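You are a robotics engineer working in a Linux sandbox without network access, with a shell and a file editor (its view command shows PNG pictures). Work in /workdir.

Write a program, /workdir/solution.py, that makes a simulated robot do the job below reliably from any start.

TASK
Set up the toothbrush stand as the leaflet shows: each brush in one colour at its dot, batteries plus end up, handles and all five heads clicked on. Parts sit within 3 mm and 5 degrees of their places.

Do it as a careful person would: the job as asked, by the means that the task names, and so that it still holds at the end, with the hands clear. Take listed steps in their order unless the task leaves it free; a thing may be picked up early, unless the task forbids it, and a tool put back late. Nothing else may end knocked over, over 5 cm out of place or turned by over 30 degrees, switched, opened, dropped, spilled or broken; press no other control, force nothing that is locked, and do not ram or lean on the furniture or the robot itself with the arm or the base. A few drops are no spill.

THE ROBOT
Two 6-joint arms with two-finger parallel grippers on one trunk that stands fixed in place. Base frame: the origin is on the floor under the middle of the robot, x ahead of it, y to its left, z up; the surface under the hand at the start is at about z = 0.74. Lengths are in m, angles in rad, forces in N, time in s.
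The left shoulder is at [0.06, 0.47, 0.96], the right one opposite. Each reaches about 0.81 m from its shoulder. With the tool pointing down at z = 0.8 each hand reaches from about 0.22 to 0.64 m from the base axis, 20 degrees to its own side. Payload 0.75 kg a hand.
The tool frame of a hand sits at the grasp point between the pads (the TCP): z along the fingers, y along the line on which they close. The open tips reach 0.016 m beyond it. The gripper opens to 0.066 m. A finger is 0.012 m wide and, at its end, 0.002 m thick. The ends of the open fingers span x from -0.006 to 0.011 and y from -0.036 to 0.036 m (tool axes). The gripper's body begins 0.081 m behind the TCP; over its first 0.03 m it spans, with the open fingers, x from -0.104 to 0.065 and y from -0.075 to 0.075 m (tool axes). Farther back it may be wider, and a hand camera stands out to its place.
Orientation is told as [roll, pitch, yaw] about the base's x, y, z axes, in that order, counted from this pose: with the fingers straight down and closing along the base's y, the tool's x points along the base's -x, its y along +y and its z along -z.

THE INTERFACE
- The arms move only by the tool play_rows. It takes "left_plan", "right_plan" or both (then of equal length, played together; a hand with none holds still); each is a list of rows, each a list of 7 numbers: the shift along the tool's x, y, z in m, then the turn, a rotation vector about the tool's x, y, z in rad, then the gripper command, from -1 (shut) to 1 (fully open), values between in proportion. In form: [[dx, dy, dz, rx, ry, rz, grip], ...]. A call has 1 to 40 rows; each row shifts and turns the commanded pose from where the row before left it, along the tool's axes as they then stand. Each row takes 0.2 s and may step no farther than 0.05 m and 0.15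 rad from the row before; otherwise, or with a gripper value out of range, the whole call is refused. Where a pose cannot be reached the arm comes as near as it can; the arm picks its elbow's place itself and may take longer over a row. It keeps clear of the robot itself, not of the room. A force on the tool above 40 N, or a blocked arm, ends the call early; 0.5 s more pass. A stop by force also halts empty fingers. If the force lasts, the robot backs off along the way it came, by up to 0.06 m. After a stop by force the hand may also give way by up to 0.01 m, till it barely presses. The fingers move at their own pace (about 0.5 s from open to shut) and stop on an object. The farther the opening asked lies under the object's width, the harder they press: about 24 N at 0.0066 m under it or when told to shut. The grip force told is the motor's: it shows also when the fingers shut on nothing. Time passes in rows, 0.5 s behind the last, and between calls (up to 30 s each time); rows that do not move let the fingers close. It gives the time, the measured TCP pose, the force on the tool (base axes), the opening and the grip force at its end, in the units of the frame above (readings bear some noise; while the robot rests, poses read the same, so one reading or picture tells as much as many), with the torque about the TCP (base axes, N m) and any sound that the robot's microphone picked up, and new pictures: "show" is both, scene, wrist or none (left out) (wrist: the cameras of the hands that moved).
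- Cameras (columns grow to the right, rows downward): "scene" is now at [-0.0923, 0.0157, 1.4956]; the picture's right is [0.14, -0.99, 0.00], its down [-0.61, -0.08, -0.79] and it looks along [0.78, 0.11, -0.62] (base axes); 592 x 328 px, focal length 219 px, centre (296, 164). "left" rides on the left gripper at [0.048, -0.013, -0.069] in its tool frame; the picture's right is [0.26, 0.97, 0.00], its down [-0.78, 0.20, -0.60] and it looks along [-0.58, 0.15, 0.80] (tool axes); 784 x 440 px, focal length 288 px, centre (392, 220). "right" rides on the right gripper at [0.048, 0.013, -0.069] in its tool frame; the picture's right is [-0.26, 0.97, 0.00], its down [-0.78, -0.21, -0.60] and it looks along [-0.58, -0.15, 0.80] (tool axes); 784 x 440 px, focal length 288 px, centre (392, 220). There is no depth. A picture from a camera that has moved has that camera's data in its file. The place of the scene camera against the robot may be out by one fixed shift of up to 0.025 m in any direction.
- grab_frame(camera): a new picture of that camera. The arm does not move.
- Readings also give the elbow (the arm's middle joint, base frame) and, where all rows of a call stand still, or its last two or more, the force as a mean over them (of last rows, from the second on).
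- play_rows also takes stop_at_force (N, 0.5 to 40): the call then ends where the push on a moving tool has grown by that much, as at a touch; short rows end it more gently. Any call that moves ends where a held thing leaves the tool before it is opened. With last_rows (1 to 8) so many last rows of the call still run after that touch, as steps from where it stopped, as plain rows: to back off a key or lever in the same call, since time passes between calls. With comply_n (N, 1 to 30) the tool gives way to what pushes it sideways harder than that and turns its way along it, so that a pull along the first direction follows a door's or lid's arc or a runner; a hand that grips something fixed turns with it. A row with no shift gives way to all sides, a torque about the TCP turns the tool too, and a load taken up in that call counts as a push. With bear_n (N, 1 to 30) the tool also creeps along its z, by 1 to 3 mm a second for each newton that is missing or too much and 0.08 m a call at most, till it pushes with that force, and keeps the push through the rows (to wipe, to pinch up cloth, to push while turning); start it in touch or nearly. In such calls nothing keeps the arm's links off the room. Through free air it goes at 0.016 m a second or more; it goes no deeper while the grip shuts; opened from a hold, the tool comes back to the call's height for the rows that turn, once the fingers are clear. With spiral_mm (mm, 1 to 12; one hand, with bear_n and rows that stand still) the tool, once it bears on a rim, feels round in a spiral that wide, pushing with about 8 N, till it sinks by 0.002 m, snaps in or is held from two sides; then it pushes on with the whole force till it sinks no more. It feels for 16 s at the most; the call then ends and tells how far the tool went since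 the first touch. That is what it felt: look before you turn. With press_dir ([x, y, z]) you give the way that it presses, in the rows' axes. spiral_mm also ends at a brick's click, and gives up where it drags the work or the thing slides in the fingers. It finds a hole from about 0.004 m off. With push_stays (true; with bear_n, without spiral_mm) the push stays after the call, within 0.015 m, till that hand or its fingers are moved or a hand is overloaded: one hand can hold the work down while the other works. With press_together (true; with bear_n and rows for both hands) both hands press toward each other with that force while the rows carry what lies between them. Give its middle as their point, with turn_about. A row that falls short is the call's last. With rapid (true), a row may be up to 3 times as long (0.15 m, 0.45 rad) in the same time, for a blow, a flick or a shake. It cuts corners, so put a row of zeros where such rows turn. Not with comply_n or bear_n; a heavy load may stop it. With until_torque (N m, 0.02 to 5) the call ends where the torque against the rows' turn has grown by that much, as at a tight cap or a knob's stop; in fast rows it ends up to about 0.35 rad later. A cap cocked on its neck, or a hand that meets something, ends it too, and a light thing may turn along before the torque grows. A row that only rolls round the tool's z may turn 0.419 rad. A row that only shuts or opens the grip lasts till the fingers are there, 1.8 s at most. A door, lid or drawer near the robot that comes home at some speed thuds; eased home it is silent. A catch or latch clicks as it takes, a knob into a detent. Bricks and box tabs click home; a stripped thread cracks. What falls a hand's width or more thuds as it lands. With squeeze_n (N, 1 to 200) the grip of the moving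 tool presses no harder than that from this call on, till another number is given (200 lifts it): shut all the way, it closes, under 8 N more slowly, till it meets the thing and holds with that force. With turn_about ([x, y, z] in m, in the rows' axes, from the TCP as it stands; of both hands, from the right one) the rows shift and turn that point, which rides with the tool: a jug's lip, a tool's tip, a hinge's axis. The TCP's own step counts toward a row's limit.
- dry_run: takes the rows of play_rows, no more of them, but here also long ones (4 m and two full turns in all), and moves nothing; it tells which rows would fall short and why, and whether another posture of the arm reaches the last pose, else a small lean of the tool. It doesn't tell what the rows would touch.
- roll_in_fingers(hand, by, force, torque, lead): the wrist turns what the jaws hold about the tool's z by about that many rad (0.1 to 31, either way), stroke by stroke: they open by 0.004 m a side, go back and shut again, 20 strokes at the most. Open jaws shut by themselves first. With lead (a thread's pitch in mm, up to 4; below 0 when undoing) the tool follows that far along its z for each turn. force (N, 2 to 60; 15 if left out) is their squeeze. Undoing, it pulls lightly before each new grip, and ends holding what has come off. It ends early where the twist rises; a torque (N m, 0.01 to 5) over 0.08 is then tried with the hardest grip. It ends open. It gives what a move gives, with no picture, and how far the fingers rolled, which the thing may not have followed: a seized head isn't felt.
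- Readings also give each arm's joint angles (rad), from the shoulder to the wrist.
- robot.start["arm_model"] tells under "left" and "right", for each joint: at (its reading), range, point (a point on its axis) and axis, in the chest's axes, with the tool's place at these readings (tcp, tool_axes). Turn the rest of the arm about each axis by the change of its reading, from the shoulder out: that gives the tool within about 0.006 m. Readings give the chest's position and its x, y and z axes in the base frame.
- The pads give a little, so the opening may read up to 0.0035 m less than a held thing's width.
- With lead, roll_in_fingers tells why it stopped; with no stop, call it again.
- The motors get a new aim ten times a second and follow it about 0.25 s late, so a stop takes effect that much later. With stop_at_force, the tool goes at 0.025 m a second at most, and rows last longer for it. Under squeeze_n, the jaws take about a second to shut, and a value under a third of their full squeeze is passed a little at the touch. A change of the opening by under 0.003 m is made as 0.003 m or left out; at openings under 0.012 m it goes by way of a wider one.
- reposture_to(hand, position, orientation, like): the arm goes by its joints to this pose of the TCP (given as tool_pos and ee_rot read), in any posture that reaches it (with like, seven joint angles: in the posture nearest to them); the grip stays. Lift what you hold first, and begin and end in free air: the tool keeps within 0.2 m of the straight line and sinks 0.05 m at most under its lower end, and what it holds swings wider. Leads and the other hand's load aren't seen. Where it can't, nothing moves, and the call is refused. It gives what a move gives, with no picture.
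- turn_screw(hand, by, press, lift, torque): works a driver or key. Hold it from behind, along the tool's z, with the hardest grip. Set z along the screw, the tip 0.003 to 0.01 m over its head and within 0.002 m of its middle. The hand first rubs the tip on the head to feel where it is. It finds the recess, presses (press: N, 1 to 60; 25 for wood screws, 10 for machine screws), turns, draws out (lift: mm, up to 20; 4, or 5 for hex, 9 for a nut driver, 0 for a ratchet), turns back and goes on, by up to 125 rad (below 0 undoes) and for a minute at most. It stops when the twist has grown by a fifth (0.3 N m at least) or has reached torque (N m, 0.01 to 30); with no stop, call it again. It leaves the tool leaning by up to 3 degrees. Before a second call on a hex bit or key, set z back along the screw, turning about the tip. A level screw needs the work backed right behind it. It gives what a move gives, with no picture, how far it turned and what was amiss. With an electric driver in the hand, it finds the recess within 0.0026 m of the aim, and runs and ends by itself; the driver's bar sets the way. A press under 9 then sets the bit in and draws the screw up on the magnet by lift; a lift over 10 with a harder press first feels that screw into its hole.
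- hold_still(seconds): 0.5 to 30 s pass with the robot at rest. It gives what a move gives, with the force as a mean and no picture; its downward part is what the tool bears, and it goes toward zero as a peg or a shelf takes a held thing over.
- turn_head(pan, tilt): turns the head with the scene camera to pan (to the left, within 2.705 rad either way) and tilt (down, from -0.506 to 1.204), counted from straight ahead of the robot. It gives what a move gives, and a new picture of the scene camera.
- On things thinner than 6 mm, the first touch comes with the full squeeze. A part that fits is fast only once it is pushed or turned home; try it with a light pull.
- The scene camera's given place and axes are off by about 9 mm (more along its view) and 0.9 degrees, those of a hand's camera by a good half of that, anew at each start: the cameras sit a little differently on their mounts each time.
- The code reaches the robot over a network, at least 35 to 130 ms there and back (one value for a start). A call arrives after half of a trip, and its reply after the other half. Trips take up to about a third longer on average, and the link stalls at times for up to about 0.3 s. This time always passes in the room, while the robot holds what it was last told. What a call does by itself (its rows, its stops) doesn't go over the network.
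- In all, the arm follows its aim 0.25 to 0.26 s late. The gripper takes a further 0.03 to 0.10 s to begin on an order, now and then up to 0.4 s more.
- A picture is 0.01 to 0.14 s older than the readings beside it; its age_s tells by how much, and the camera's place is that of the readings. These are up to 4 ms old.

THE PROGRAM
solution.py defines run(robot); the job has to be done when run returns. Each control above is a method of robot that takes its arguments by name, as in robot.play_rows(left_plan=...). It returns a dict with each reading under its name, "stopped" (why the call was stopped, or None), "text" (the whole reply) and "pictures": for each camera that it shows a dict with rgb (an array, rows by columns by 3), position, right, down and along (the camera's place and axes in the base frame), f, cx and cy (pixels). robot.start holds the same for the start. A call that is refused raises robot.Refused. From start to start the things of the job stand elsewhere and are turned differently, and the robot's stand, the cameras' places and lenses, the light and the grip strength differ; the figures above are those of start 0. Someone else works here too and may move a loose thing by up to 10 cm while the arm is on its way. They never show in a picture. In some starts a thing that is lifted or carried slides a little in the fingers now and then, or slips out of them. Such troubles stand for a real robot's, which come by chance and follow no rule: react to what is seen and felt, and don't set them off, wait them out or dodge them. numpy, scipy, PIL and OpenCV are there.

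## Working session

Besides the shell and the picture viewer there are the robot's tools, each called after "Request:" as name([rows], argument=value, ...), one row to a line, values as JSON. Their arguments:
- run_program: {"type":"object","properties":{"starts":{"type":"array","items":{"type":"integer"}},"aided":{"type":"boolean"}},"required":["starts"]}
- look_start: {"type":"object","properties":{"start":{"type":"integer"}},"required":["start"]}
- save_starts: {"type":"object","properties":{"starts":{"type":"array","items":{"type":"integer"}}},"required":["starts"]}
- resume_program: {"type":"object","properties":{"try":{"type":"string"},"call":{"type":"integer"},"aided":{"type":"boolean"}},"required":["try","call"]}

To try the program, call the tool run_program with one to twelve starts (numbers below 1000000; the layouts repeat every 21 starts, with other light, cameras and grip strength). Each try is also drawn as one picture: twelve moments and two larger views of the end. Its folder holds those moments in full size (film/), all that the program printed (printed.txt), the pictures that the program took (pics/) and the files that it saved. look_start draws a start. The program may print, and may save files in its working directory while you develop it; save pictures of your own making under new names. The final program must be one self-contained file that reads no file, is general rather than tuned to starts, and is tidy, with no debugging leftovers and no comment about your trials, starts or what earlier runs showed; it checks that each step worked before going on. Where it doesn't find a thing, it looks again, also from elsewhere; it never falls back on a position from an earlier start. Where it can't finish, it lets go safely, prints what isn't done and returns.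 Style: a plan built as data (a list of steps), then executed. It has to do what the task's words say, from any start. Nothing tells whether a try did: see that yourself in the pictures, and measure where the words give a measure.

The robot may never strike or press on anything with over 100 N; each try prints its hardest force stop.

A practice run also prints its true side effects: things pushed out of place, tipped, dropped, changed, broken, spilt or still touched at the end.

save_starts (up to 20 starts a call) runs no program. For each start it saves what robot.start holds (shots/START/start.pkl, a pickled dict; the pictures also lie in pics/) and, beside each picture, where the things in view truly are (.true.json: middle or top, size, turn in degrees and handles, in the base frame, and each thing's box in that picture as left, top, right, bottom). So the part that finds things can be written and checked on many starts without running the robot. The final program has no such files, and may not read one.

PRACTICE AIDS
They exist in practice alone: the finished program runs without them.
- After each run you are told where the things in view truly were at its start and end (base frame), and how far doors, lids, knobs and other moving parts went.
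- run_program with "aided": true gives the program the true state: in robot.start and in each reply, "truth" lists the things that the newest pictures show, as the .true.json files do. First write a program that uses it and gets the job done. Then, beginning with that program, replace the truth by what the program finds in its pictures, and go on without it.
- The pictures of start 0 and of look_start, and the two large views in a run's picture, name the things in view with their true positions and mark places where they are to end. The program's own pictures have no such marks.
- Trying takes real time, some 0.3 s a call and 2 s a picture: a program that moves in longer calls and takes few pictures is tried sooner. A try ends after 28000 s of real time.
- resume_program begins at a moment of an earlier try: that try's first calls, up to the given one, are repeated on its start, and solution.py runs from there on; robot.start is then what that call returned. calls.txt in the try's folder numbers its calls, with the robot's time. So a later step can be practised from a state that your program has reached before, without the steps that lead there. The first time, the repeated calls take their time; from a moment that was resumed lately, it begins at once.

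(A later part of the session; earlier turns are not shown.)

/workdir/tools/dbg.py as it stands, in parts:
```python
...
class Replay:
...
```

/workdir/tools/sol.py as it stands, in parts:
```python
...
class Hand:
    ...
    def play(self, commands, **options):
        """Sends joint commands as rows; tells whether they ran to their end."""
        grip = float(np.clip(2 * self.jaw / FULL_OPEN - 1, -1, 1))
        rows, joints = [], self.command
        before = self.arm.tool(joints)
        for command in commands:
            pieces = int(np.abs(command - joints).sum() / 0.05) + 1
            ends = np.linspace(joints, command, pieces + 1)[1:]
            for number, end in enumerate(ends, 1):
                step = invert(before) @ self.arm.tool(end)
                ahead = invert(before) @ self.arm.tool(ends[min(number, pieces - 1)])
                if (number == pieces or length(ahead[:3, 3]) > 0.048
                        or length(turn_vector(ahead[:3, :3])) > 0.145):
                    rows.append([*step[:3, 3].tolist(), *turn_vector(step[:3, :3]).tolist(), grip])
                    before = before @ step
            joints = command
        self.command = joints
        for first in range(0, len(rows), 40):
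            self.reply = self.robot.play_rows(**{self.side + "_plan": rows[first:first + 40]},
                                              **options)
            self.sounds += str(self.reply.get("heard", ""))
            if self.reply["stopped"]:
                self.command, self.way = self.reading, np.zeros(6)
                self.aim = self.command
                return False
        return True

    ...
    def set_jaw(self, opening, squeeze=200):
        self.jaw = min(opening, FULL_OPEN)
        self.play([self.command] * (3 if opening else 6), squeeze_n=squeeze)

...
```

```bash
cd /workdir; cat runs/017_start13/printed.txt | cut -c1-260 | head -220
```

```text
True
drag 0.5 [ 0.43  0.06 -1.15] [((-17.5, 0), 6)] []
  stand stand m0.96 n164 [ 0.1  0.3 -0. ] [ 0.3  0.  -0.1]
 pinch 0.0 [2.08 2.96 8.68]
 dragged 0.0 [ -7.27  -2.85  12.29 -10.4   18.82 -16.06] [4.9, -4.9, -3.5] None
 planned [0.43 0.06] -1.1477025518020711
 found [0.52 0.11] -3.81415340902889
drag 0.5 [ 0.43  0.06 -1.09] [((-17.5, 0), 6)] []
  stand stand m0.85 n119 [ 0.2  0.7 -0.3] [ 0.  -0.3  0.1]
 pinch 0.0314 [-0.63 -0.72 -1.2 ]
 dragged 0.0314 [ 38.05  32.9    0.25  11.49 -34.48  53.34] [11.7, 2.4, 0.3] None
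 planned [0.43 0.06] -1.0925302525956693
 found [0.47 0.09] 2.206400951344436
drag 0.4 [0.4  0.06 4.04] [((-17.5, 0), 5)] []
  stand stand m0.92 n166 [-0.2 -0.8 -0.1] [-0.2  0.  -0.1]
 pinch 0.031 [0.41 0.61 0.43]
 dragged 0.0314 [ 32.87  24.35   1.37   3.21 -22.61  68.5 ] [9.1, 2.7, -1.9] None
 planned [0.4  0.06] 4.041754866428864
 found [0.42 0.08] 7.956262814218743
drag 0.2 [0.42 0.08 7.96] [] []
STEP case blue [('left', np.float64(1.7), 40, 0.026000000000000002)]
  pre blue case m0.85 n101 [ 3.4  1.9 -2.7] [ 0.3 -0.3 -5.3]
  pre blue case m0.79 n103 [ 0.2 -0.3 -0.1] [ 0.1 -0.3 -6. ]
 grip [ 1.1 -0.1  0.7 -2.8 -3.5 -1.1] 24.2 30.5
  held blue case m0.70 n84 [ 0.4  0.1 -2.5] [ 0.  -0.5  0. ]
  held blue case m0.71 n90 [-0.7 -0.1  0.5] [ 0.  -2.5 -0.1]
  stand stand m0.88 n78 [ 0.4 -0.3 -0. ] [ 0.2 -0.   0.1]
 miss [  0.46  -0.53 -27.78] [0.7 2.1 0. ]
  held blue case m0.74 n86 [ 0.3 -0.  -0.2] [ 0.   0.6 -0. ]
  stand stand m0.92 n92 [ 0.2  0.  -0. ] [ 0.2 -0.  -0. ]
 miss [  0.49  -0.35 -20.46] [ 0.  -0.5 -0. ]
   18:18.1(2) [-1.  -0.6]   17:15.8(3) [-1.2  0. ]   13:14.9(2) [ 0.1 -0.2]   9:10.9(3) [ 0.8 -0.2]   5:6.6(2) [ 0.6 -0.1]   1:2.5(2) [0.6 0. ]   -3:-1.0(2) [ 0.7 -0.1]   -6:-1.4(10) [ 0.9 -0.5]
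  held blue case m0.44 n90 [-0.1  0.2 -0.1] [-0.1 -0.2  0.1]
  stand stand m0.81 n109 [ 0.3 -0.1  0.2] [ 0.3 -0.  -0. ]
 miss [-1.11  0.71  1.15] [0.3 0.9 0. ]
TRUE blue battery case [ 0.  -0.1  0. ] yaw -11.0 tilt 0 stand [0.429, 0.075] 8.0
STEP case pink [('left', np.float64(1.7), 8, 0.026000000000000002)]
  pre pink case m0.93 n106 [-0.6  0.9 -0.9] [ 1.4 -0.2  0.4]
 grip [ 1.2 -0.6  0.8 -1.4 -6.1  2.1] 24.4 31.5
  held pink case m0.78 n114 [-0.1  0.4  0.3] [-0.6 -1.7  0.1]
  held pink case m0.87 n105 [-0.1  0.   0.2] [ 0.   0.1 -0. ]
  stand stand m0.97 n161 [-0.3 -0.1 -0.1] [-0.1 -0.   0.1]
 miss [ -0.88   0.01 -27.65] [ 0.1  0.4 -0. ]
  held pink case m0.84 n104 [ 0.1 -0.  -0. ] [ 0.1  0.1 -0. ]
  stand stand m0.97 n158 [0.1 0.  0.1] [-0. -0. -0.]
 miss [  0.52   0.18 -20.51] [ 0.2 -0.2  0. ]
   18:16.5(0) [1.7 1.9]   17:15.9(1) [1.5 1.4]   13:12.2(1) [-0.1  0.6]   9:9.4(2) [-0.3  0.9]   5:5.4(1) [-0.5  0.6]   1:0.9(1) [-0.2  0.2]   -3:-1.2(5) [-0.1 -0.1]   -6:-1.5(8) [-0.1 -0.6]
  held pink case m0.61 n100 [ 0.5 -0.  -0. ] [0.  0.5 0. ]
  stand stand m0.93 n152 [ 0.1 -0.2 -0.1] [-0.1  0.   0.1]
 miss [0.18 0.83 1.49] [ 0.3 -0.2  0. ]
TRUE pink battery case [0.6 0.2 0. ] yaw -48.0 tilt 0 stand [0.429, 0.075] 8.0
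STEP case green [('left', np.float64(0.5), 8, 0.026000000000000002)]
  pre green case m0.79 n102 [ 0.1 -0.5 -1.8] [-0.2 -1.1 -0.3]
 grip [ 0.3  0.3 -0.7 -1.5 -0.9  9.4] 24.2 30.8
  held green case m0.62 n108 [-1.  -0.   2.3] [ 0.6  1.7 -0.2]
  held green case m0.68 n92 [ 0.3  0.2 -0.8] [-0.8 -0.9  0.2]
  stand stand m1.00 n101 [-0.2  0.4 -0.4] [ 0.  -0.   0.1]
 miss [ -0.11   1.92 -29.68] [-0.5  0.8 -0. ]
  held green case m0.70 n95 [ 0.1  0.  -0.5] [ 0.  -0.8 -0. ]
  stand stand m1.00 n100 [ 0.3 -0.1 -0.3] [ 0.  -0.  -0.1]
 miss [  0.81   1.1  -24.04] [0.3 0.8 0. ]
  held green case m0.77 n92 [ 0.  -0.2 -1. ] [ 0.2 -1.8 -0. ]
  stand stand m1.00 n101 [-0.1  0.2  0.2] [-0.   0.   0.1]
 miss [  0.29  -1.54 -21.16] [-0.3  1.6 -0. ]
  held green case m0.65 n95 [ 0.1  0.1 -0.1] [-0.2  0.   0. ]
  stand stand m0.99 n100 [-0.1 -0.1 -0.3] [-0.  0. -0.]
 miss [ -0.18   0.15 -22.77] [-0.1 -0.1 -0. ]
   18:19.3(1) [ 0.6 -0.2]   17:17.6(1) [ 0.6 -0.3]   13:12.5(2) [ 0.6 -0.5]   9:7.2(2) [0.5 0.6]   5:4.5(2) [0.2 0.6]   1:0.6(2) [0.1 0.6]   -3:-1.0(8) [0.4 0.6]   -6:-1.0(12) [0.7 0.5]
  held green case m0.47 n78 [-0.4  0.1  0.1] [-0.1 -0.6  0. ]
  stand stand m0.95 n98 [0.4 0.2 0.1] [ 0. -0.  0.]
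 miss [-1.06 -0.15  1.06] [-0.1  1.   0. ]
TRUE green battery case [ 0.  -0.4  0. ] yaw 164.0 tilt 0 stand [0.429, 0.075] 8.0
STEP battery blue [('left', np.float64(0.8), 8, 0.0143)]
  pre battery m0.58 n96 [ 0.6 -0.7 -2.3] [-0.1 -0.4 -0.2]
 grip [ 0.5 -0.4 -0.1 -1.9 -2.8  1.2] 12.7 31.1
  held battery m0.57 n91 [-0.   0.5 -1.6] [-0.5 -0.4  0.1]
  held battery m0.43 n87 [ 0.1 -0.2 -0.1] [ 0.3  0.1 -0.1]
  stand stand m0.98 n94 [-0.  -0.4  0.1] [-0.1 -0.1  0.1]
  base blue case m0.65 n47 [-0.1 -0.7 -0.2] [ 0.1 -0.2  0. ]
 miss [  0.44  -1.88 -46.17] [ 0.2 -0.6  0. ]
  held battery m0.41 n85 [0.  0.2 0.3] [-0.2  0.2  0.1]
  stand stand m0.98 n97 [ 0.2 -0.2  0.1] [-0.1 -0.1 -0.1]
  base blue case m0.69 n49 [ 0.  -0.5 -0.2] [ 0.1 -0.1  0. ]
 miss [  0.24   0.34 -40.55] [-0.1 -0.6  0. ]
   37:37.1(1) [1.7 0.7]   36:35.9(1) [1.3 1.1]   32:31.5(1) [-0.1  0.4]   28:27.9(1) [-0.1  0.4]   24:23.7(2) [-0.   0.4]   20:19.9(2) [-0.3  0.2]   16:16.2(2) [0. 0.]   12:12.6(2) [0. 0.]   8:8.2(2) [-0.4  0. ]   4:3.8(1) [-0.1 -0. ]   0:-0.0(2) [-0.1 -0.1]  
  held battery m0.31 n88 [-0.6 -0.3 -0.3] [ 0.3 -1.1 -0.1]
  stand stand m1.00 n84 [ 0.2  0.3 -0.2] [-0.1  0.   0. ]
  base blue case m0.68 n41 [ 0.6 -0.7 -0.1] [ 0.1 -0.   0. ]
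 miss [-1.11  0.68  1.93] [-0.3  1.5 -0. ]
TRUE battery [ 0.  -0.1  0.5] yaw 79.0 tilt 0 stand [0.429, 0.075] 8.0
STEP battery pink [('left', np.float64(0.8), 8, 0.0143)]
  pre battery m0.64 n99 [ 0.3  0.6 -1.7] [ 0.1 -0.1  0.1]
 grip [ 0.3  1.6 -1.2  8.2 -2.4  1.1] 12.8 31.0
  held battery m0.59 n88 [ 0.1 -0.3 -0.7] [ 0.6 -0.6 -0.1]
  held battery m0.54 n83 [0.2 0.8 0.6] [-0.8  0.6  0.2]
  stand stand m0.97 n99 [-0.1 -0.2 -0.3] [-0.1 -0.1  0.1]
  base pink case m0.77 n47 [-0.5 -0.7 -0.1] [ 0.2 -0.1  0. ]
 miss [  0.99  -0.61 -44.84] [-0.5 -1.   0. ]
  held battery m0.42 n85 [ 0.1  0.  -0.1] [-0.1 -0.   0. ]
  stand stand m0.97 n102 [0.1 0.2 0.1] [-0.1 -0.1  0. ]
  base pink case m0.78 n49 [-0.5 -0.7 -0.1] [0.3 0.  0. ]
 miss [  0.39   0.08 -40.97] [ 0.  -0.4 -0. ]
   37:36.6(1) [1.  0.8]   36:36.0(2) [1.2 0.5]   32:32.8(1) [1.3 0.2]   28:29.2(2) [1.4 0.2]   24:24.2(2) [0.5 1.2]   20:19.9(2) [0.9 0.4]   16:15.1(1) [0.1 1.2]   12:12.2(1) [0.5 1.2]   8:8.0(2) [0.7 0.9]   4:3.9(1) [0.5 0.7]   0:-0.4(1) [0.5 1. ]   -4:-2.4(5
  held battery m0.29 n87 [ 0.2 -0.7 -1.2] [ 0.3 -0.7 -0.1]
  stand stand m1.00 n88 [-0.1  0.1 -0.2] [-0.  0. -0.]
  base pink case m0.90 n39 [ 0.2 -0.6 -0.2] [ 0.2  0.2 -0. ]
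 miss [-1.22  0.78  1.14] [-0.2  1.4  0. ]
TRUE battery [ 0.5 -0.8  0.5] yaw 170.0 tilt 0 stand [0.429, 0.075] 8.0
STEP battery green [('left', np.float64(0.8), 8, 0.0143)]
  pre battery m0.59 n96 [ 0.8 -0.  -2.5] [-0.5  0.  -0.2]
  pre battery m0.62 n99 [ 0.2 -0.2 -0.2] [-0.5 -0.2  0. ]
 grip [ 1.   0.3 -0.7  0.3 -4.8 -1.4] 12.7 31.2
  held battery m0.66 n88 [-0.   0.5 -0.6] [-0.3 -0.4  0.1]
  held battery m0.46 n88 [ 0.2 -0.2  0.8] [ 0.5 -0.1 -0.1]
  stand stand m0.99 n85 [-0.   0.3 -0.4] [-0.  -0.1  0.1]
  base green case m0.64 n48 [-0.1 -0.3 -0.1] [ 0.1 -0.1  0. ]
 miss [ -0.11   0.34 -43.64] [0.4 0.2 0. ]
  held battery m0.53 n87 [ 0.  0. -0.] [-0.   0.1  0. ]
  stand stand m1.00 n86 [-0.1 -0.3  0.1] [-0. -0. -0.]
  base green case m0.67 n49 [-0.1 -0.3 -0.1] [ 0.1 -0.1  0. ]
 miss [  0.46  -0.43 -39.99] [ 0.2 -0.3  0. ]
   37:34.8(1) [0.9 2.9]   36:34.8(1) [0.8 1.5]   32:33.2(2) [0.5 0. ]   28:29.2(2) [ 0.9 -0.4]   24:24.2(1) [ 0.5 -0.2]   20:20.9(0) [ 0.8 -0.7]   16:16.4(0) [ 0.3 -0.4]   12:11.3(1) [-0.3 -0.6]   8:9.8(3) [ 0.1 -0.5]   4:4.9(2) [ 0.2 -0.2]   -0:0.9(2) [ 0.8 -
  held battery m0.26 n90 [-0.5  0.1  0.1] [-0.1 -0.6  0. ]
  stand stand m1.00 n85 [-0.1  0.   0.1] [-0.1  0.  -0. ]
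  base green case m0.68 n42 [ 0.4 -0.6 -0.2] [ 0.3  0.3 -0. ]
 miss [-1.38  0.34  1.8 ] [-0.1  1.2  0. ]
TRUE battery [ 1.  -0.5  0.5] yaw -58.0 tilt 0 stand [0.429, 0.075] 8.0
STEP handle blue [('left', np.float64(0.0), 16, 0.024)]
  board handle board m0.97 n59 [-0.2  0.6 -1.2] [ 0.   0.  -0.1]
  pre blue handle m0.53 n135 [ 0.4 -1.4 -1.1] [-1.1 -0.1 -0. ]
 grip [-0.8 -0.7 -1.4 -1.2  2.5 -5.1] 23.8 31.4
  held blue handle m0.66 n211 [-0.4  0.7  0.5] [-0.1  0.2  0. ]
  held blue handle m0.67 n195 [-0.  -0.1 -0. ] [-0.  -0.3  0. ]
  stand stand m0.98 n90 [-0.4 -0.  -0.2] [-0.   0.1  0.1]
  base blue case m0.75 n27 [-0.1 -0.6 -0. ] [ 0.1 -0.1 -0. ]
 miss [  0.29  -0.12 -32.57] [-0.2  0.1  0.1]
  held blue handle m0.68 n192 [-0.  -0.  -0.1] [ 0. -0. -0.]
  stand stand m0.99 n89 [0.7 0.1 0.2] [-0.  -0.1  0.1]
  base blue case m0.83 n24 [-0.1 -0.4 -0. ] [ 0.1 -0.   0. ]
 miss [  0.6    0.55 -26.65] [-0.1  0.1 -0. ]
  held blue handle m0.66 n190 [0.  0.  0.1] [-0.   0.1  0. ]
  stand stand m0.99 n87 [-0.2  0.  -0. ] [-0. -0.  0.]
  base blue case m0.91 n24 [ 0.4 -0.3 -0. ] [ 0.   0.1 -0. ]
 miss [  0.74  -0.33 -25.42] [-0.1  0.  -0.2]
   21:21.8(2) [-0.4 -0.3]   16:15.4(0) [-0.   0.5]   12:12.2(1) [0.5 0.3]  held blue handle m0.72 n192 [-0.  0. -0.] [-0.  -0.1  0. ]
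  stand stand m1.00 n90 [ 0.  -0.4  0.1] [ 0.  -0.  -0.1]
  base blue case m0.74 n20 [ 0.6 -0.4 -0. ] [-0.1  0.1  0. ]
 miss [ -0.46  -0.67 -12.24] [-0.2  0.2  0. ]
   9:9.3(2) [ 0.6 -0.1]   8:6.5(1) [-0.4  0.3]   4:4.2(1) [0.4 0.1]   -0:1.1(1) [ 0.4 -0.3]   -4:-0.5(7) [ 1.2 -0.2]   -6:-0.4(8) [ 1.9 -0.4]
   push 8 -0.9 [-0.8, 1.8, 13.6]  None
   push 14 -2.0 [-0.9, 2.0, 20.4] snap None
  held blue handle m0.69 n195 [ 1.6  0.7 -0.9] [-0.7  1.5  0.2]
  stand stand m0.97 n108 [-0.   0.2 -0.1] [ 0. -0. -0.]
  base blue case m0.48 n21 [ 0.5 -0.6  0. ] [0.2 0.1 0. ]
 miss [-1.29 -0.29  0.79] [-0.4 -0.8  1. ]
TRUE blue brush handle [ 0.  -0.1 -0. ] yaw -1.0 tilt 0 stand [0.429, 0.075] 8.0
STEP handle pink [('left', np.float64(0.0), 16, 0.024)]
  board handle board m0.94 n98 [ 0.2  0.2 -0.8] [-0.2 -0.1  0.4]
  pre pink handle m0.62 n133 [ 0.6 -1.2 -0.5] [-0.9 -0.2  0. ]
 grip [-0.5  0.3 -1.7 -2.5 -0.4 -2.4] 23.8 30.4
  held pink handle m0.61 n206 [-0.2  0.4 -0.3] [-0.1  0.3  0. ]
  held pink handle m0.69 n190 [ 0.1 -0.2  0. ] [ 0.1 -0.1 -0. ]
  stand stand m0.98 n85 [-0.1  0.4 -0.1] [ 0.  -0.   0.1]
  base pink case m0.75 n28 [-0.1 -0.6 -0. ] [-0.1 -0.1  0. ]
 miss [  0.33   0.76 -32.57] [-0.1 -0.2 -0. ]
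  held pink handle m0.70 n194 [-0. -0. -0.] [ 0. -0. -0.]
  stand stand m0.99 n87 [-0.2 -0.3 -0.1] [ 0. -0. -0.]
  base pink case m0.86 n28 [-0.4 -0.5 -0. ] [-0.  -0.1  0. ]
 miss [ -0.28  -0.34 -25.83] [ 0.1 -0.2  0.1]
  held pink handle m0.68 n197 [-0. -0.  0.] [ 0. -0. -0.]
  stand stand m0.98 n88 [ 0.1 -0.  -0.2] [-0. -0.  0.]
  base pink case m0.85 n24 [ 0.1 -0.4 -0. ] [-0. -0. -0.]
 miss [  0.89   0.29 -25.93] [-0.1  0.2 -0. ]
  held pink handle m0.66 n188 [ 0. -0. -0.] [ 0.   0.1 -0. ]
  stand stand m0.99 n89 [ 0.5 -0.2  0.5] [ 0.  -0.1 -0.1]
  base pink case m0.86 n26 [ 0.  -0.4 -0. ] [-0. -0.  0.]
 miss [  0.52   1.   -26.73] [ 0.4 -0.1  0.3]
   21:18.9(1) [0.6 0.5]   16:17.5(1) [ 1.  -0.1]   12:11.3(1) [0.6 0.7]  held pink handle m0.70 n190 [-0.  0. -0.] [-0.  -0.2  0. ]
  stand stand m0.99 n83 [-0.1 -0.  -0.4] [-0.   0.   0.1]
  base pink case m1.00 n21 [-0.1 -0.4 -0. ] [0.1 0.1 0. ]
 miss [ -0.77  -0.83 -11.8 ] [-0.   0.3 -0.1]
   9:7.3(-0) [-0.5  0.6]   8:7.0(-0) [-0.8  0.4]   4:6.4(3) [ 1.4 -0.9]   0:2.3(1) [ 2.1 -0.4]   -4:-0.0(5) [ 2.4 -0.4]   -6:-0.1(7) [ 2.6 -0.4]
   push 8 -0.8 [-1.4, 3.7, 11.7]  None
   push 14 -1.2 [-1.5, 2.0, 20.4]  None
   push 20 -3.4 [-1.6, 2.4, 26.1] snap None
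  held pink handle m0.64 n189 [ 2.   0.9 -1.7] [-0.7  2.8  0.2]
  stand stand m0.97 n92 [-0.2  0.3  0.2] [-0.   0.   0.1]
  base pink case m0.83 n24 [ 0.3 -0.4  0. ] [ 0.3  0.2 -0. ]
 miss [-1.87 -0.3   1.95] [-0.5 -1.3  1.4]
TRUE pink brush handle [ 0.6  0.2 -0. ] yaw -2.0 tilt 0 stand [0.429, 0.075] 8.0
STEP handle green [('left', np.float64(0.0), 16, 0.024)]
  board handle board m0.95 n85 [ 0.8  0.1 -1.2] [0.1 0.  0.1]
  pre green handle m0.61 n131 [ 1.4  0.  -1. ] [-0.8 -0.2 -0. ]
  board handle board m0.98 n85 [ 0.6  0.2 -0.9] [ 0.1 -0.   0.1]
  pre green handle m0.65 n132 [-0.5 -1.3  0.3] [-0.5 -0.2 -0. ]
 grip [-0.3  0.1 -0.6 -6.6 -4.6  4.6] 23.8 30.8
  held green handle m0.67 n207 [ 0.3  0.2 -1.2] [-0.1  0.3  0. ]
  held green handle m0.69 n198 [-0.  -0.1 -0.1] [-0.  -0.4  0. ]
  stand stand m0.98 n66 [-0.4  0.3 -0.3] [-0.  -0.   0.1]
  base green case m0.74 n30 [ 0.1 -0.5 -0. ] [-0.2 -0.1  0. ]
 miss [  0.11   1.27 -32.18] [-0.2  0.4  0.1]
  held green handle m0.70 n194 [-0.  0.  0.] [-0.  0.  0.]
  stand stand m0.98 n66 [-0.1 -0.  -0.2] [-0. -0.  0.]
  base green case m0.87 n23 [ 0.3 -0.3 -0. ] [-0.   0.1 -0. ]
 miss [  0.8    0.18 -24.88] [0.1 0.1 0.1]
   21:19.8(0) [-0.6  0.4]   16:17.2(1) [0.1 0.1]   12:13.2(2) [ 0.4 -0.2]  held green handle m0.71 n189 [-0. -0.  0.] [ 0.   0.1 -0. ]
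  stand stand m0.98 n66 [0.1 0.1 0.2] [-0.  0. -0.]
  base green case m0.73 n21 [ 0.7 -0.5  0. ] [-0.2  0.1  0. ]
 miss [  0.16   0.35 -13.02] [-0.1 -0.1 -0.3]
   9:9.6(1) [ 1.  -0.3]   8:7.7(1) [0.2 0.3]   4:5.2(2) [1.2 0.1]   -0:0.9(1) [1.2 0.2]   -4:-0.4(5) [1.4 0.4]   -6:-0.6(7) [1.9 0.3]
   push 8 -1.0 [0.0, 0.7, 13.0]  None
   push 14 -2.4 [-3.2, 3.8, 19.7] snap None
  held green handle m0.70 n197 [ 1.8  1.5 -1. ] [-1.4  2.   0.4]
  stand stand m0.99 n67 [ 0.4 -0.2 -0.2] [ 0. -0.  0.]
  base green case m0.57 n22 [ 0.4 -0.4  0. ] [0.2 0.2 0. ]
 miss [-1.82 -0.31  1.26] [-0.2 -1.1  0.7]
TRUE green brush handle [ 0.  -0.4 -0. ] yaw -1.0 tilt 0 stand [0.429, 0.075] 8.0
STEP ring blue [('right', np.float64(0.2), 16, 0.0216)]
  board peg board m0.84 n70 [ 3.5  1.4 -3.2] [-0.  -0.1 -0.3]
  pre blue ring m0.84 n51 [-2.7 -1.5  2.1] [ 0.1 -0.2  0. ]
```

```bash
cd /workdir; cat tools/dbg.py tools/t12.py; cat runs/017_start11/printed.txt | cut -c1-260 | head -50
```

```text
from sol import *
import json,pickle,time,glob
np.set_printoptions(precision=2,suppress=True,linewidth=190)
MOUNT0={'left':frame([0.0478,-0.0128,-0.0697],turn([-0.5436,-0.4187,1.2645])),'right':frame([0.0478,0.0128,-0.0697],turn([-0.4485,-0.5825,1.7595]))}
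OFF={'left':np.array([13.93,7.22,1.53,-25.42,14.93,33.08])*1e-3,'right':np.array([30.83,-3.47,-2.36,-75.26,-20.06,29.41])*1e-3}
MO={'left':np.array([-2.41,-5.92,4.3,7.03,-4.31,1.94])*1e-3,'right':np.array([-0.03,-0.71,1.73,-1.4,-1.3,1.19])*1e-3}
SH={'left':np.array([2.08,-.99,2.4])*1e-3,'right':np.array([-.14,0,-4.87])*1e-3}
def told(d): return frame(d['position'],Rotation.from_matrix(np.array([d['right'],d['down'],d['along']]).T).as_matrix())
def load17(n,run='010_start17'):
    h=n.split('_')[1];d=json.load(open(f'/workdir/runs/{run}/pics/{n}.json'));d['rgb']=cv2.imread(f'/workdir/runs/{run}/pics/{n}.png')[...,::-1]
    a=Arm(h);T=shifted(a.tool(a.joints(told(d)@invert(MOUNT0[h]))+OFF[h]),SH[h]);v=View(d,T@nudged(MOUNT0[h],MO[h]),np.ones(3)*195);v.hide_fingers(T,.066);v.tool=T;return v
def draw(v,fits,sc=3,box=None,pad=20,flip=True,gain=190,size=None):
    im=np.clip(v.rgb[...,::-1]*gain*1.2,0,255).astype('u1');im[v.free==0]=im[v.free==0]//2+np.array([50,0,50],'u1')
    if not isinstance(fits,list):fits=[fits]
    O=[(f,o) for f in fits for o in f.outlines if o.view is v]
    if box is None:
        u=np.vstack([v.pixels(carry(f.pose,o.points)) for f,o in O]+[np.zeros((0,2))])
        box=(0,0,im.shape[1],im.shape[0]) if not len(u) else (*np.maximum(u.min(0)-pad,0).astype(int),*np.minimum(u.max(0)+pad,im.shape[1::-1]).astype(int))
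    x0,y0,x1,y1=box
    if size:sc=min(size[0]/(x1-x0),size[1]/(y1-y0))
    im=cv2.resize(im[y0:y1,x0:x1],None,fx=sc,fy=sc,interpolation=cv2.INTER_CUBIC)
    P=lambda u:tuple(np.round((u-[x0,y0]+.5)*sc-.5).astype(int))
    for f,o in O:
        u=v.pixels(carry(f.pose,o.points));e=o.misfit(f.pose)[0]
        for a,b,w,r in zip(u,o.found,o.weight,e):
            if w>.3:cv2.line(im,P(a),P(b),(0,255,255))
            cv2.circle(im,P(a),1,(0,255,0) if w>.3 and abs(r)<1.3 else (0,0,255),-1)
    return im[::-1,::-1].copy() if flip else im
def label(im,t,y=12):
    cv2.putText(im,t,(3,y),0,.42,(0,0,0),3);cv2.putText(im,t,(3,y),0,.42,(255,255,255),1);return im
def sheet(ims,out='a',W=1600):
    rows=[[]]
    for i in ims:
        if sum(j.shape[1] for j in rows[-1])+i.shape[1]>W and rows[-1]:rows.append([])
        rows[-1].append(i)
    R=[]
    for r in rows:
        H=max(i.shape[0] for i in r);R.append(np.hstack([cv2.copyMakeBorder(i,0,H-i.shape[0],0,0,0) for i in r]))
    W=max(r.shape[1] for r in R);cv2.imwrite(f'/workdir/view/{out}.png',np.vstack([cv2.copyMakeBorder(r,0,0,0,W-r.shape[1],0) for r in R]))
class Replay:
    def __init__(s,run):
        s.start,s.calls,s.extra=pickle.load(open(glob.glob(f'/workdir/runs/{run}/log.pkl')[0],'rb'));s.shots=[];last=s.start;s.truth={}
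        for i,(n,k,r) in enumerate(s.calls):
            if n=='grab_frame':s.shots.append((k['camera'],last,r,i))
            else:last=r
        for r in[s.start]+[c[2] for c in s.calls]:
            for t in r.get('truth') or []:s.truth[(t['name'],tuple(t['centre']))]=t
    def grab_frame(s,camera):return s.cur
    def turn_head(s,**k):return [c[2] for c in s.calls if c[0]=='turn_head'][0]
    def view(s,w,i):
        c,last,r,_=s.shots[i];h=w.hands[c=='right'];h.reply=last;s.cur=r;return h.look()
def recal(r,n=20):
    w=Workplace(r);e=Eyes(w);e.first_glance();it=iter(range(999));lf=w.look_from
    w.look_from=lambda h,t:r.view(w,next(it));e.calibration.telling=lambda h,tools,p,c:tools[:sum(s[0]==h.side for s in r.shots[:n])]
    V=e.calibrate();return w,e,V
def report(w,r,first=True):
    out=[];T=list(r.truth.values());st=[t for t in T if 'stand' in t['name']][0];off=w.stand.pose[:2,3]-st['centre'][:2]
    for p in w.parts:
        if p.pose is None:out.append('MISSING '+p.name);continue
        c=[t for t in T if (p.kind in t['name'] and (p.colour not in COLOURS or p.colour in t['name']) and 'board' not in t['name'] and (p.kind!='battery' or t['name']=='battery'))]
        if not c:continue
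        t=min(c,key=lambda t:length(p.middle-t['centre']));d=(p.middle-t['centre']-np.r_[off,0])*1e3;dy=0 if p.kind in ROUND else wrap(yaw_of(p.pose)/DEG-t['yaw'],180 if p.kind=='hood' else 360)
        if (length(d)>7 or abs(dy)>5 or p.upright!=(t['tilt']<10)) and not(p.kind=='head' and len(c)<5 and length(d)>30):out.append(f"{p.name} {d.round()} yaw{dy:.0f} up{p.upright}")
    return out
def cached(run,n=24):
    import os
    f=f'/tmp/cal_{run}.pkl';r=Replay(run)
    if not os.path.exists(f):
        w,e,V=recal(r,n);pickle.dump((e.calibration.errors,e.calibration.places,[h.white for h in w.hands],w.leaflet.pose),open(f,'wb'))
    er,pl,wh,lf=pickle.load(open(f,'rb'));w=Workplace(r);e=Eyes(w);e.calibration.errors=er;e.calibration.places=pl;w.stand.pose=e.calibration.place;w.leaflet.pose=lf
    for h,x,a in zip(w.hands,er,wh):h.offsets=x[:6].copy();h.mount=nudged(CAMERA_MOUNT[h.side],x[6:]);h.white=a
    return r,w,e,[r.view(w,i) for i in range(len(r.shots))]
def hsb(rgb):
    red,green,blue=np.moveaxis(rgb,-1,0);total=red+green+blue+0.08
    warm,yellow=(red-(green+blue)/2)/total,0.866*(green-blue)/total
    return np.stack([(np.degrees(np.arctan2(yellow,warm))+80)%360-80,np.hypot(warm,yellow),rgb.max(-1)],-1)
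def truething(w,t):
    n=t['name'];k=[p for p in w.parts if p.kind in n and (p.colour not in COLOURS or p.colour in n) and (p.kind!='battery' or n=='battery')]
    if not k or 'board' in n:return None
    p=k[0];R=level(0,0,0,t['yaw']*DEG);return p.at(shifted(R,np.array(t['centre'])-carry(R,p.shape.middle)))
class Stub:
    def __init__(s,n):s.start=pickle.load(open(f'/workdir/shots/{n}/start.pkl','rb'))
def truths(s):
    T={}
    for c in['scene','left','right']:
        for t in json.load(open(f'/workdir/shots/{s}/pics/000_{c}.true.json'))['things']:T[(t['name'],tuple(t['centre']))]=t
    return list(T.values())
def world(s):
    w=Workplace(Stub(s));T=truths(s);L=lambda t,z=TABLE:level(*t['centre'][:2],z,t['yaw']*DEG)
    w.stand.pose=L([t for t in T if 'stand' in t['name']][0]);w.leaflet.pose=level(.75,w.stand.pose[1,3]*.5,TABLE,-np.pi/2)
    for t in T:
        x=truething(w,t)
        if x and x.kind!='head':
            p=[p for p in w.parts if p.name==x.name and p.pose is None][0];p.pose=x.pose
            if t['tilt']>45:
                q=resting_poses(p,True)[2];p.pose=shifted(q,np.r_[t['centre'][:2],TABLE]-carry(q,p.shape.middle)*[1,1,0])
    def mid(k):
        P=[p.pose for p in w.parts if p.kind==k and p.pose is not None];return np.mean([p[:3,3] for p in P],0),yaw_of(P[0]),len(P)
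    c,y,n=mid('handle');w.handle_board.pose=level(*c[:2],TABLE,y)@level(0,-.058,0)
    c,y,n2=mid('ring');w.peg_board.pose=level(*c[:2],TABLE,y+np.pi)@level(0,.025,0)
    for h,peg in zip([p for p in w.parts if p.kind=='head'],HEAD_PEGS):h.pose=w.peg_board.pose@peg
    return w
def topview(w,S=290,txt=''):
    im=np.full((int(.75*S),int(1.35*S),3),255,'u1');px=lambda p:np.c_[(.75-p[:,1])*S,(.9-p[:,0])*S].astype(np.int32)
    for y in(.47,-.47):cv2.circle(im,tuple(px(np.array([[.06,y]]))[0].tolist()),int(.6*S),(200,200,200),1)
    C=dict(pink=(200,100,255),green=(0,160,0),blue=(255,0,0),yellow=(0,200,230),red=(0,0,255),clear=(255,200,100),wood=(150,210,230),white=(170,170,170))
    for t in w.things():
        cv2.fillConvexPoly(im,cv2.convexHull(px(carry(t.pose,t.shape.skin))),C[t.colour])
        if t.kind=='stand':
            for k,x in SOCKET_X.items():cv2.circle(im,tuple(px(carry(t.pose,np.array([[x*MM,-.015,0]])))[0].tolist()),3,C.get(k,(0,0,0)),-1)
    cv2.rectangle(im,(0,0),im.shape[1::-1],(0,0,0),1);return label(im,txt)
def describe(m):
    z=m.grasp[:3,2];T=m.goal@m.grasp
    return f"{m.hand.side[0].upper()}{np.degrees(np.arccos(-z[2]))*(1 if m.grasp[2,0]<.01 else -1):.0f}@{np.degrees(np.arctan2(-T[0,1],T[1,1])):.0f}w{m.width*1e3:.0f}={m.cost:.1f}"
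def noted(run):
    r=Replay(run);K={p.name:p for p in kit()};K['stand']=Thing('stand','stand',STAND,'white');out={}
    for tag,name,i,pose,tool,op,white,fp in r.extra[1]:
        if i not in out:
            v=View(list(r.calls[i][2]['pictures'].values())[0],pose,white);v.tool=tool;v.opening=op;v.hide_fingers(tool,op);v.reply=r.calls[i][2];out[i]=(v,[])
        out[i][1].append((tag,K[name].at(fp)))
    return r,out
def refit(v,L,reach=3):return [fit(t,[v],doubt(1e-3,1e-3),reach,[u for _,u in L]) for _,t in L]
from dbg import *
import sys
r,N=noted(sys.argv[1]);K=list(N);print([(j,[a+':'+t.name[-4:] for a,t in N[i][1]][0]) for j,i in enumerate(K)] if len(sys.argv)<3 else '')
if len(sys.argv)>2:sheet([label(draw(N[K[j]][0],refit(*N[K[j]]),box=(232,40,552,400),sc=1.66),str(j)) for j in map(int,sys.argv[2:])])
False
drag -0.3 [   0.4    -0.   -127.33] [] []
STEP case blue [('left', np.float64(0.5), 8, 0.026000000000000002)]
  pre blue case m0.92 n98 [ 0.9  0.5 -0.8] [ 0.9 -0.1 -0. ]
 grip [ 0.5 -0.3  0.1 -2.7 -4.3 -2.1] 24.4 30.1
  held blue case m0.77 n83 [-0.4  0.5  0.4] [-0.3 -0.3  0.1]
  held blue case m0.28 n88 [-0.7 -0.1  1.5] [ 0.5  0.8 -0.1]
  stand stand m0.49 n256 [ 4.4 -0.1 -3. ] [-0.6  0.8 -0.3]
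 miss [  3.13   1.73 -30.7 ] [-1.1  0.5  0. ]
  held blue case m0.29 n86 [-0.1  0.   0.4] [0.  0.3 0. ]
  stand stand m0.50 n244 [-0.3 -0.3  0.1] [-0.1 -0.  -0. ]
 miss [ -0.26  -0.23 -20.88] [-0.2 -0.   0. ]
   18:18.1(4) [0.5 0.4]   17:18.0(8) [ 0.7 -0.5]   13:17.8(12) [ 1.6 -1.4]
   push 8 17.6 [-0.9, -0.3, 12.9]  None
   push 14 17.3 [2.6, -3.4, 22.2]  None
   push 20 16.6 [1.2, -2.7, 29.3]  None
   push 26 13.3 [0.9, -0.7, 31.0]  None
   push 30 2.5 [8.0, -6.6, 30.9]  None
  held blue case m0.02 n64 [ 1.5 -0.3 -2.2] [-0.1 -1.2  0. ]
LOST the blue case is not where it was
Traceback (most recent call last):
  File "solution.py", line 2029, in keep_at
    if action(*arguments) is not False:
       ~~~~~~^^^^^^^^^^^^
  File "solution.py", line 2019, in do
    fitter.insert(move.hand, base, step, move.goal)
    ~~~~~~~~~~~~~^^^^^^^^^^^^^^^^^^^^^^^^^^^^^^^^^^
  File "solution.py", line 1904, in insert
    self.aim(hand, base, seat, 1.5)
    ~~~~~~~~^^^^^^^^^^^^^^^^^^^^^^^
  File "solution.py", line 1855, in aim
    self.see_load(hand, view, 2 * spread + 2)
    ~~~~~~~~~~~~~^^^^^^^^^^^^^^^^^^^^^^^^^^^^
  File "solution.py", line 1833, in see_load
    raise Lost(part, view.tool[:3, 3])
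<run_path>.Lost: the blue case is not where it was

During handling of the above exception, another exception occurred:

Traceback (most recent call last):
  File "solution.py", line 2078, in run
    try:job.run()
        ~~~~~~~^^
  File "solution.py", line 2043, in run
    self.keep_at(self.do, step)
    ~~~~~~~~~~~~^^^^^^^^^^^^^^^
```

```bash
cd /workdir; cat runs/017_start13/printed.txt | cut -c1-300 | tail -n +221 | head -50; cd tools; python t12.py 017_start11 0 1 2 3; ls ../runs/017_start13 ../runs/017_start13/film
```

```text
 grip [  4.2   3.7   5.4  11.1 -19.7  -6.2] 8.2 30.9
  held blue ring m0.06 n34 [-0.1  0.1  0. ] [ 0.   0.1 -0. ]
LOST the blue ring is not where it was
STEP ring blue [('right', np.float64(2.3), 16, 0.0216)]
  pre blue ring m1.00 n53 [ 0.5 -1.2  1.2] [ 0.   0.1 -0. ]
 grip [ 1.1  1.7  0.8  6.1 -0.8 -2.1] 20.2 30.9
  held blue ring m0.97 n36 [ 0.6 -0.4 -0.4] [-0.1  0.9  0. ]
  held blue ring m0.93 n39 [-0.4  0.1  0.6] [ 0.  -1.8 -0. ]
  stand stand m0.75 n179 [ 0.4  0.4 -1.3] [ 0.3  0.  -0. ]
  base blue handle m0.49 n159 [-0.4  0.5 -0.2] [-0.4  0.1 -0. ]
 miss [  0.77   0.85 -37.12] [-1.5  0.7 -0. ]
  held blue ring m0.97 n39 [ 0.1 -0.  -0.3] [-0.1  0.4  0. ]
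  stand stand m0.99 n120 [0.2 0.5 0.6] [-0.  -0.1  0.1]
  base blue handle m0.50 n166 [-0.3  0.4 -0.2] [-0.2 -0.  -0. ]
 miss [ -0.07  -0.06 -31.26] [ 0.4 -0.3  0. ]
   25:22.1(0) [0.5 0. ]   20:15.4(1) [ 0.2 -1.3]   15:15.6(2) [ 0.7 -0.2]   11:12.3(1) [ 0.2 -0.3]  held blue ring m0.95 n38 [-0. -0.  0.] [ 0.1  0.2 -0. ]
  stand stand m0.78 n179 [-0.1 -0.2 -0.1] [-0.   0.  -0.1]
  base blue handle m0.53 n170 [-0.3  0.4  0.1] [-0.4  0.  -0. ]
 miss [ -0.13   0.5  -11.96] [-0.1  0.2 -0. ]
   8:6.2(-0) [-1.5 -0.2]   7:6.0(0) [-1.7 -0.1]   3:3.8(1) [-1.   0.4]   -1:1.4(1) [-0.5  1.5]   -5:-0.8(6) [0.4 2.8]   -6:-0.9(7) [0.5 2.7]
  held blue ring m0.79 n38 [ 0.1 -0.  -0.2] [ 0.   0.6 -0. ]
  stand stand m0.99 n111 [ 0.1 -0.4 -0.2] [-0.1 -0.  -0. ]
  base blue handle m0.57 n211 [-0.1  1.2  0. ] [-0.8  0.2 -0. ]
 miss [-0.06 -0.02  0.22] [-0.1 -0.4  0. ]
TRUE blue marker ring [1.1 0.8 0. ] yaw -73.0 tilt 0 stand [0.429, 0.075] 8.0
STEP ring pink [('right', np.float64(0.2), 24, 0.0216)]
  board peg board m0.77 n89 [-1.5  1.3 -3.7] [-0.1 -0.  -2.6]
  pre pink ring m0.76 n53 [-2.7 -4.   2.6] [-0.  -0.3 -0. ]
  board peg board m0.73 n87 [-1.   1.2 -3.6] [-0.2  0.1 -2.6]
  pre pink ring m0.21 n50 [ 0.9 -1.4  0.1] [0. 0. 0.]
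LOST the pink ring is not where it was
STEP ring pink [('left', np.float64(inf), 45, 0.0216)]
Traceback (most recent call last):
  File "solution.py", line 2078, in run
    try:job.run()
        ~~~~~~~^^
  File "solution.py", line 2043, in run
    self.keep_at(self.do, step)
    ~~~~~~~~~~~~^^^^^^^^^^^^^^^
  File "solution.py", line 2029, in keep_at
    if action(*arguments) is not False:
       ~~~~~~^^^^^^^^^^^^
  File "solution.py", line 2014, in do
    raise Trouble(f"no way to bring the {part.name} to its place")
<run_path>.Trouble: no way to bring the pink ring to its place

../runs/017_start13:
calls.txt
film
film.png
log.pkl
pics
printed.txt
solution.py

../runs/017_start13/film:
00_0s.png
01_26s.png
02_50s.png
03_96s.png
04_129s.png
05_200s.png
06_280s.png
07_380s.png
08_483s.png
09_660s.png
10_816s.png
11_998s.png
```

View /workdir/view/a.png

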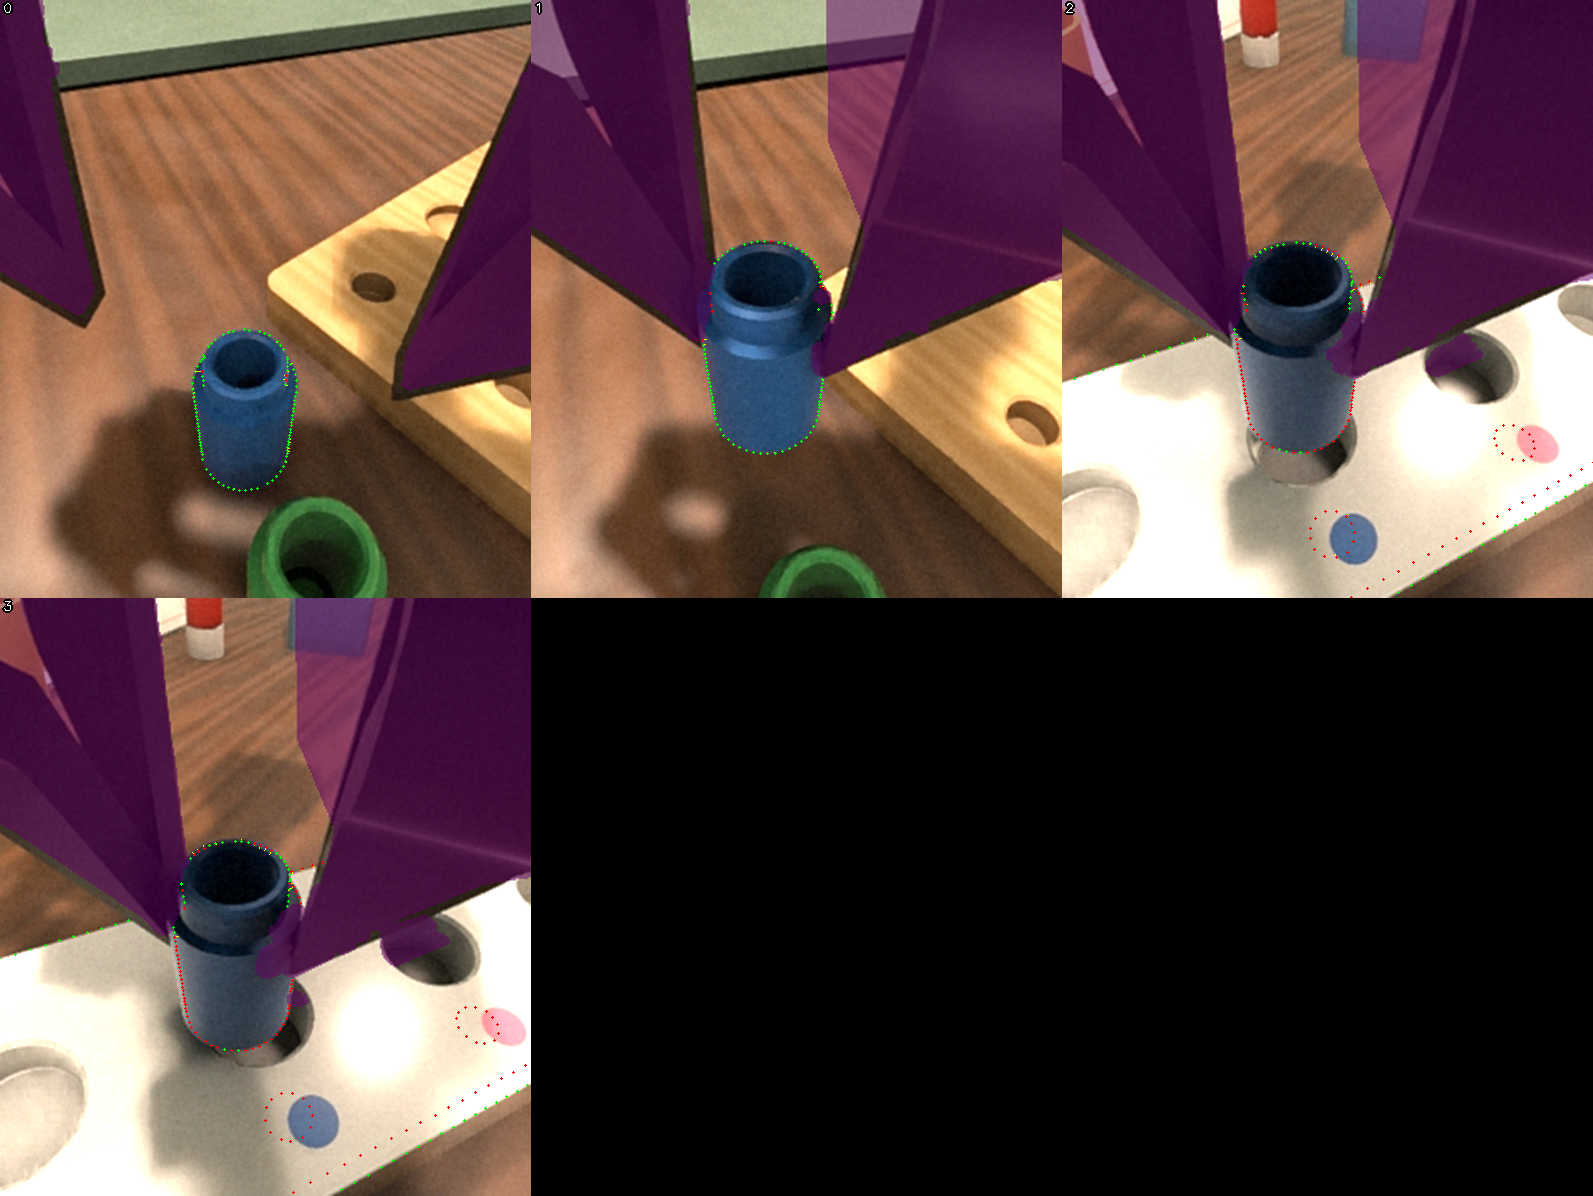

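```bash
cd /workdir/tools; cat > /tmp/a.py <<'E'
from dbg import *
r=Replay('017_start13')
n=0
for i,(nm,k,rep) in enumerate(r.calls):
    if nm=='play_rows' and 'squeeze_n' in k and list(k.values())[0][0][-1]==-1 and n<3:
        n+=1
        for j in (i-1,i,i+1):
            nm,k,rep=r.calls[j];print(j,nm,len(list(k.values())[0]),rep['stopped'],rep['t'],'|',rep['text'][:420].replace('\n',' ; '));print()
E
PYTHONPATH=. python /tmp/a.py; python t12.py 017_start13 | tail -c 600
```

```text
Traceback (most recent call last):
  File "/tmp/a.py", line 1, in <module>
    from dbg import *
  File "/workdir/tools/dbg.py", line 1, in <module>
    from sol import *
  File "/workdir/tools/sol.py", line 15, in <module>
    import cv2
ModuleNotFoundError: No module named 'cv2'
Traceback (most recent call last):
  File "/workdir/tools/t12.py", line 3, in <module>
    r,N=noted(sys.argv[1]);K=list(N);print([(j,[a+':'+t.name[-4:] for a,t in N[i][1]][0]) for j,i in enumerate(K)] if len(sys.argv)<3 else '')
        ~~~~~^^^^^^^^^^^^^
  File "/workdir/tools/dbg.py", line 120, in noted
    out[i][1].append((tag,K[name].at(fp)))
                          ~^^^^^^
KeyError: 'handle board'
```

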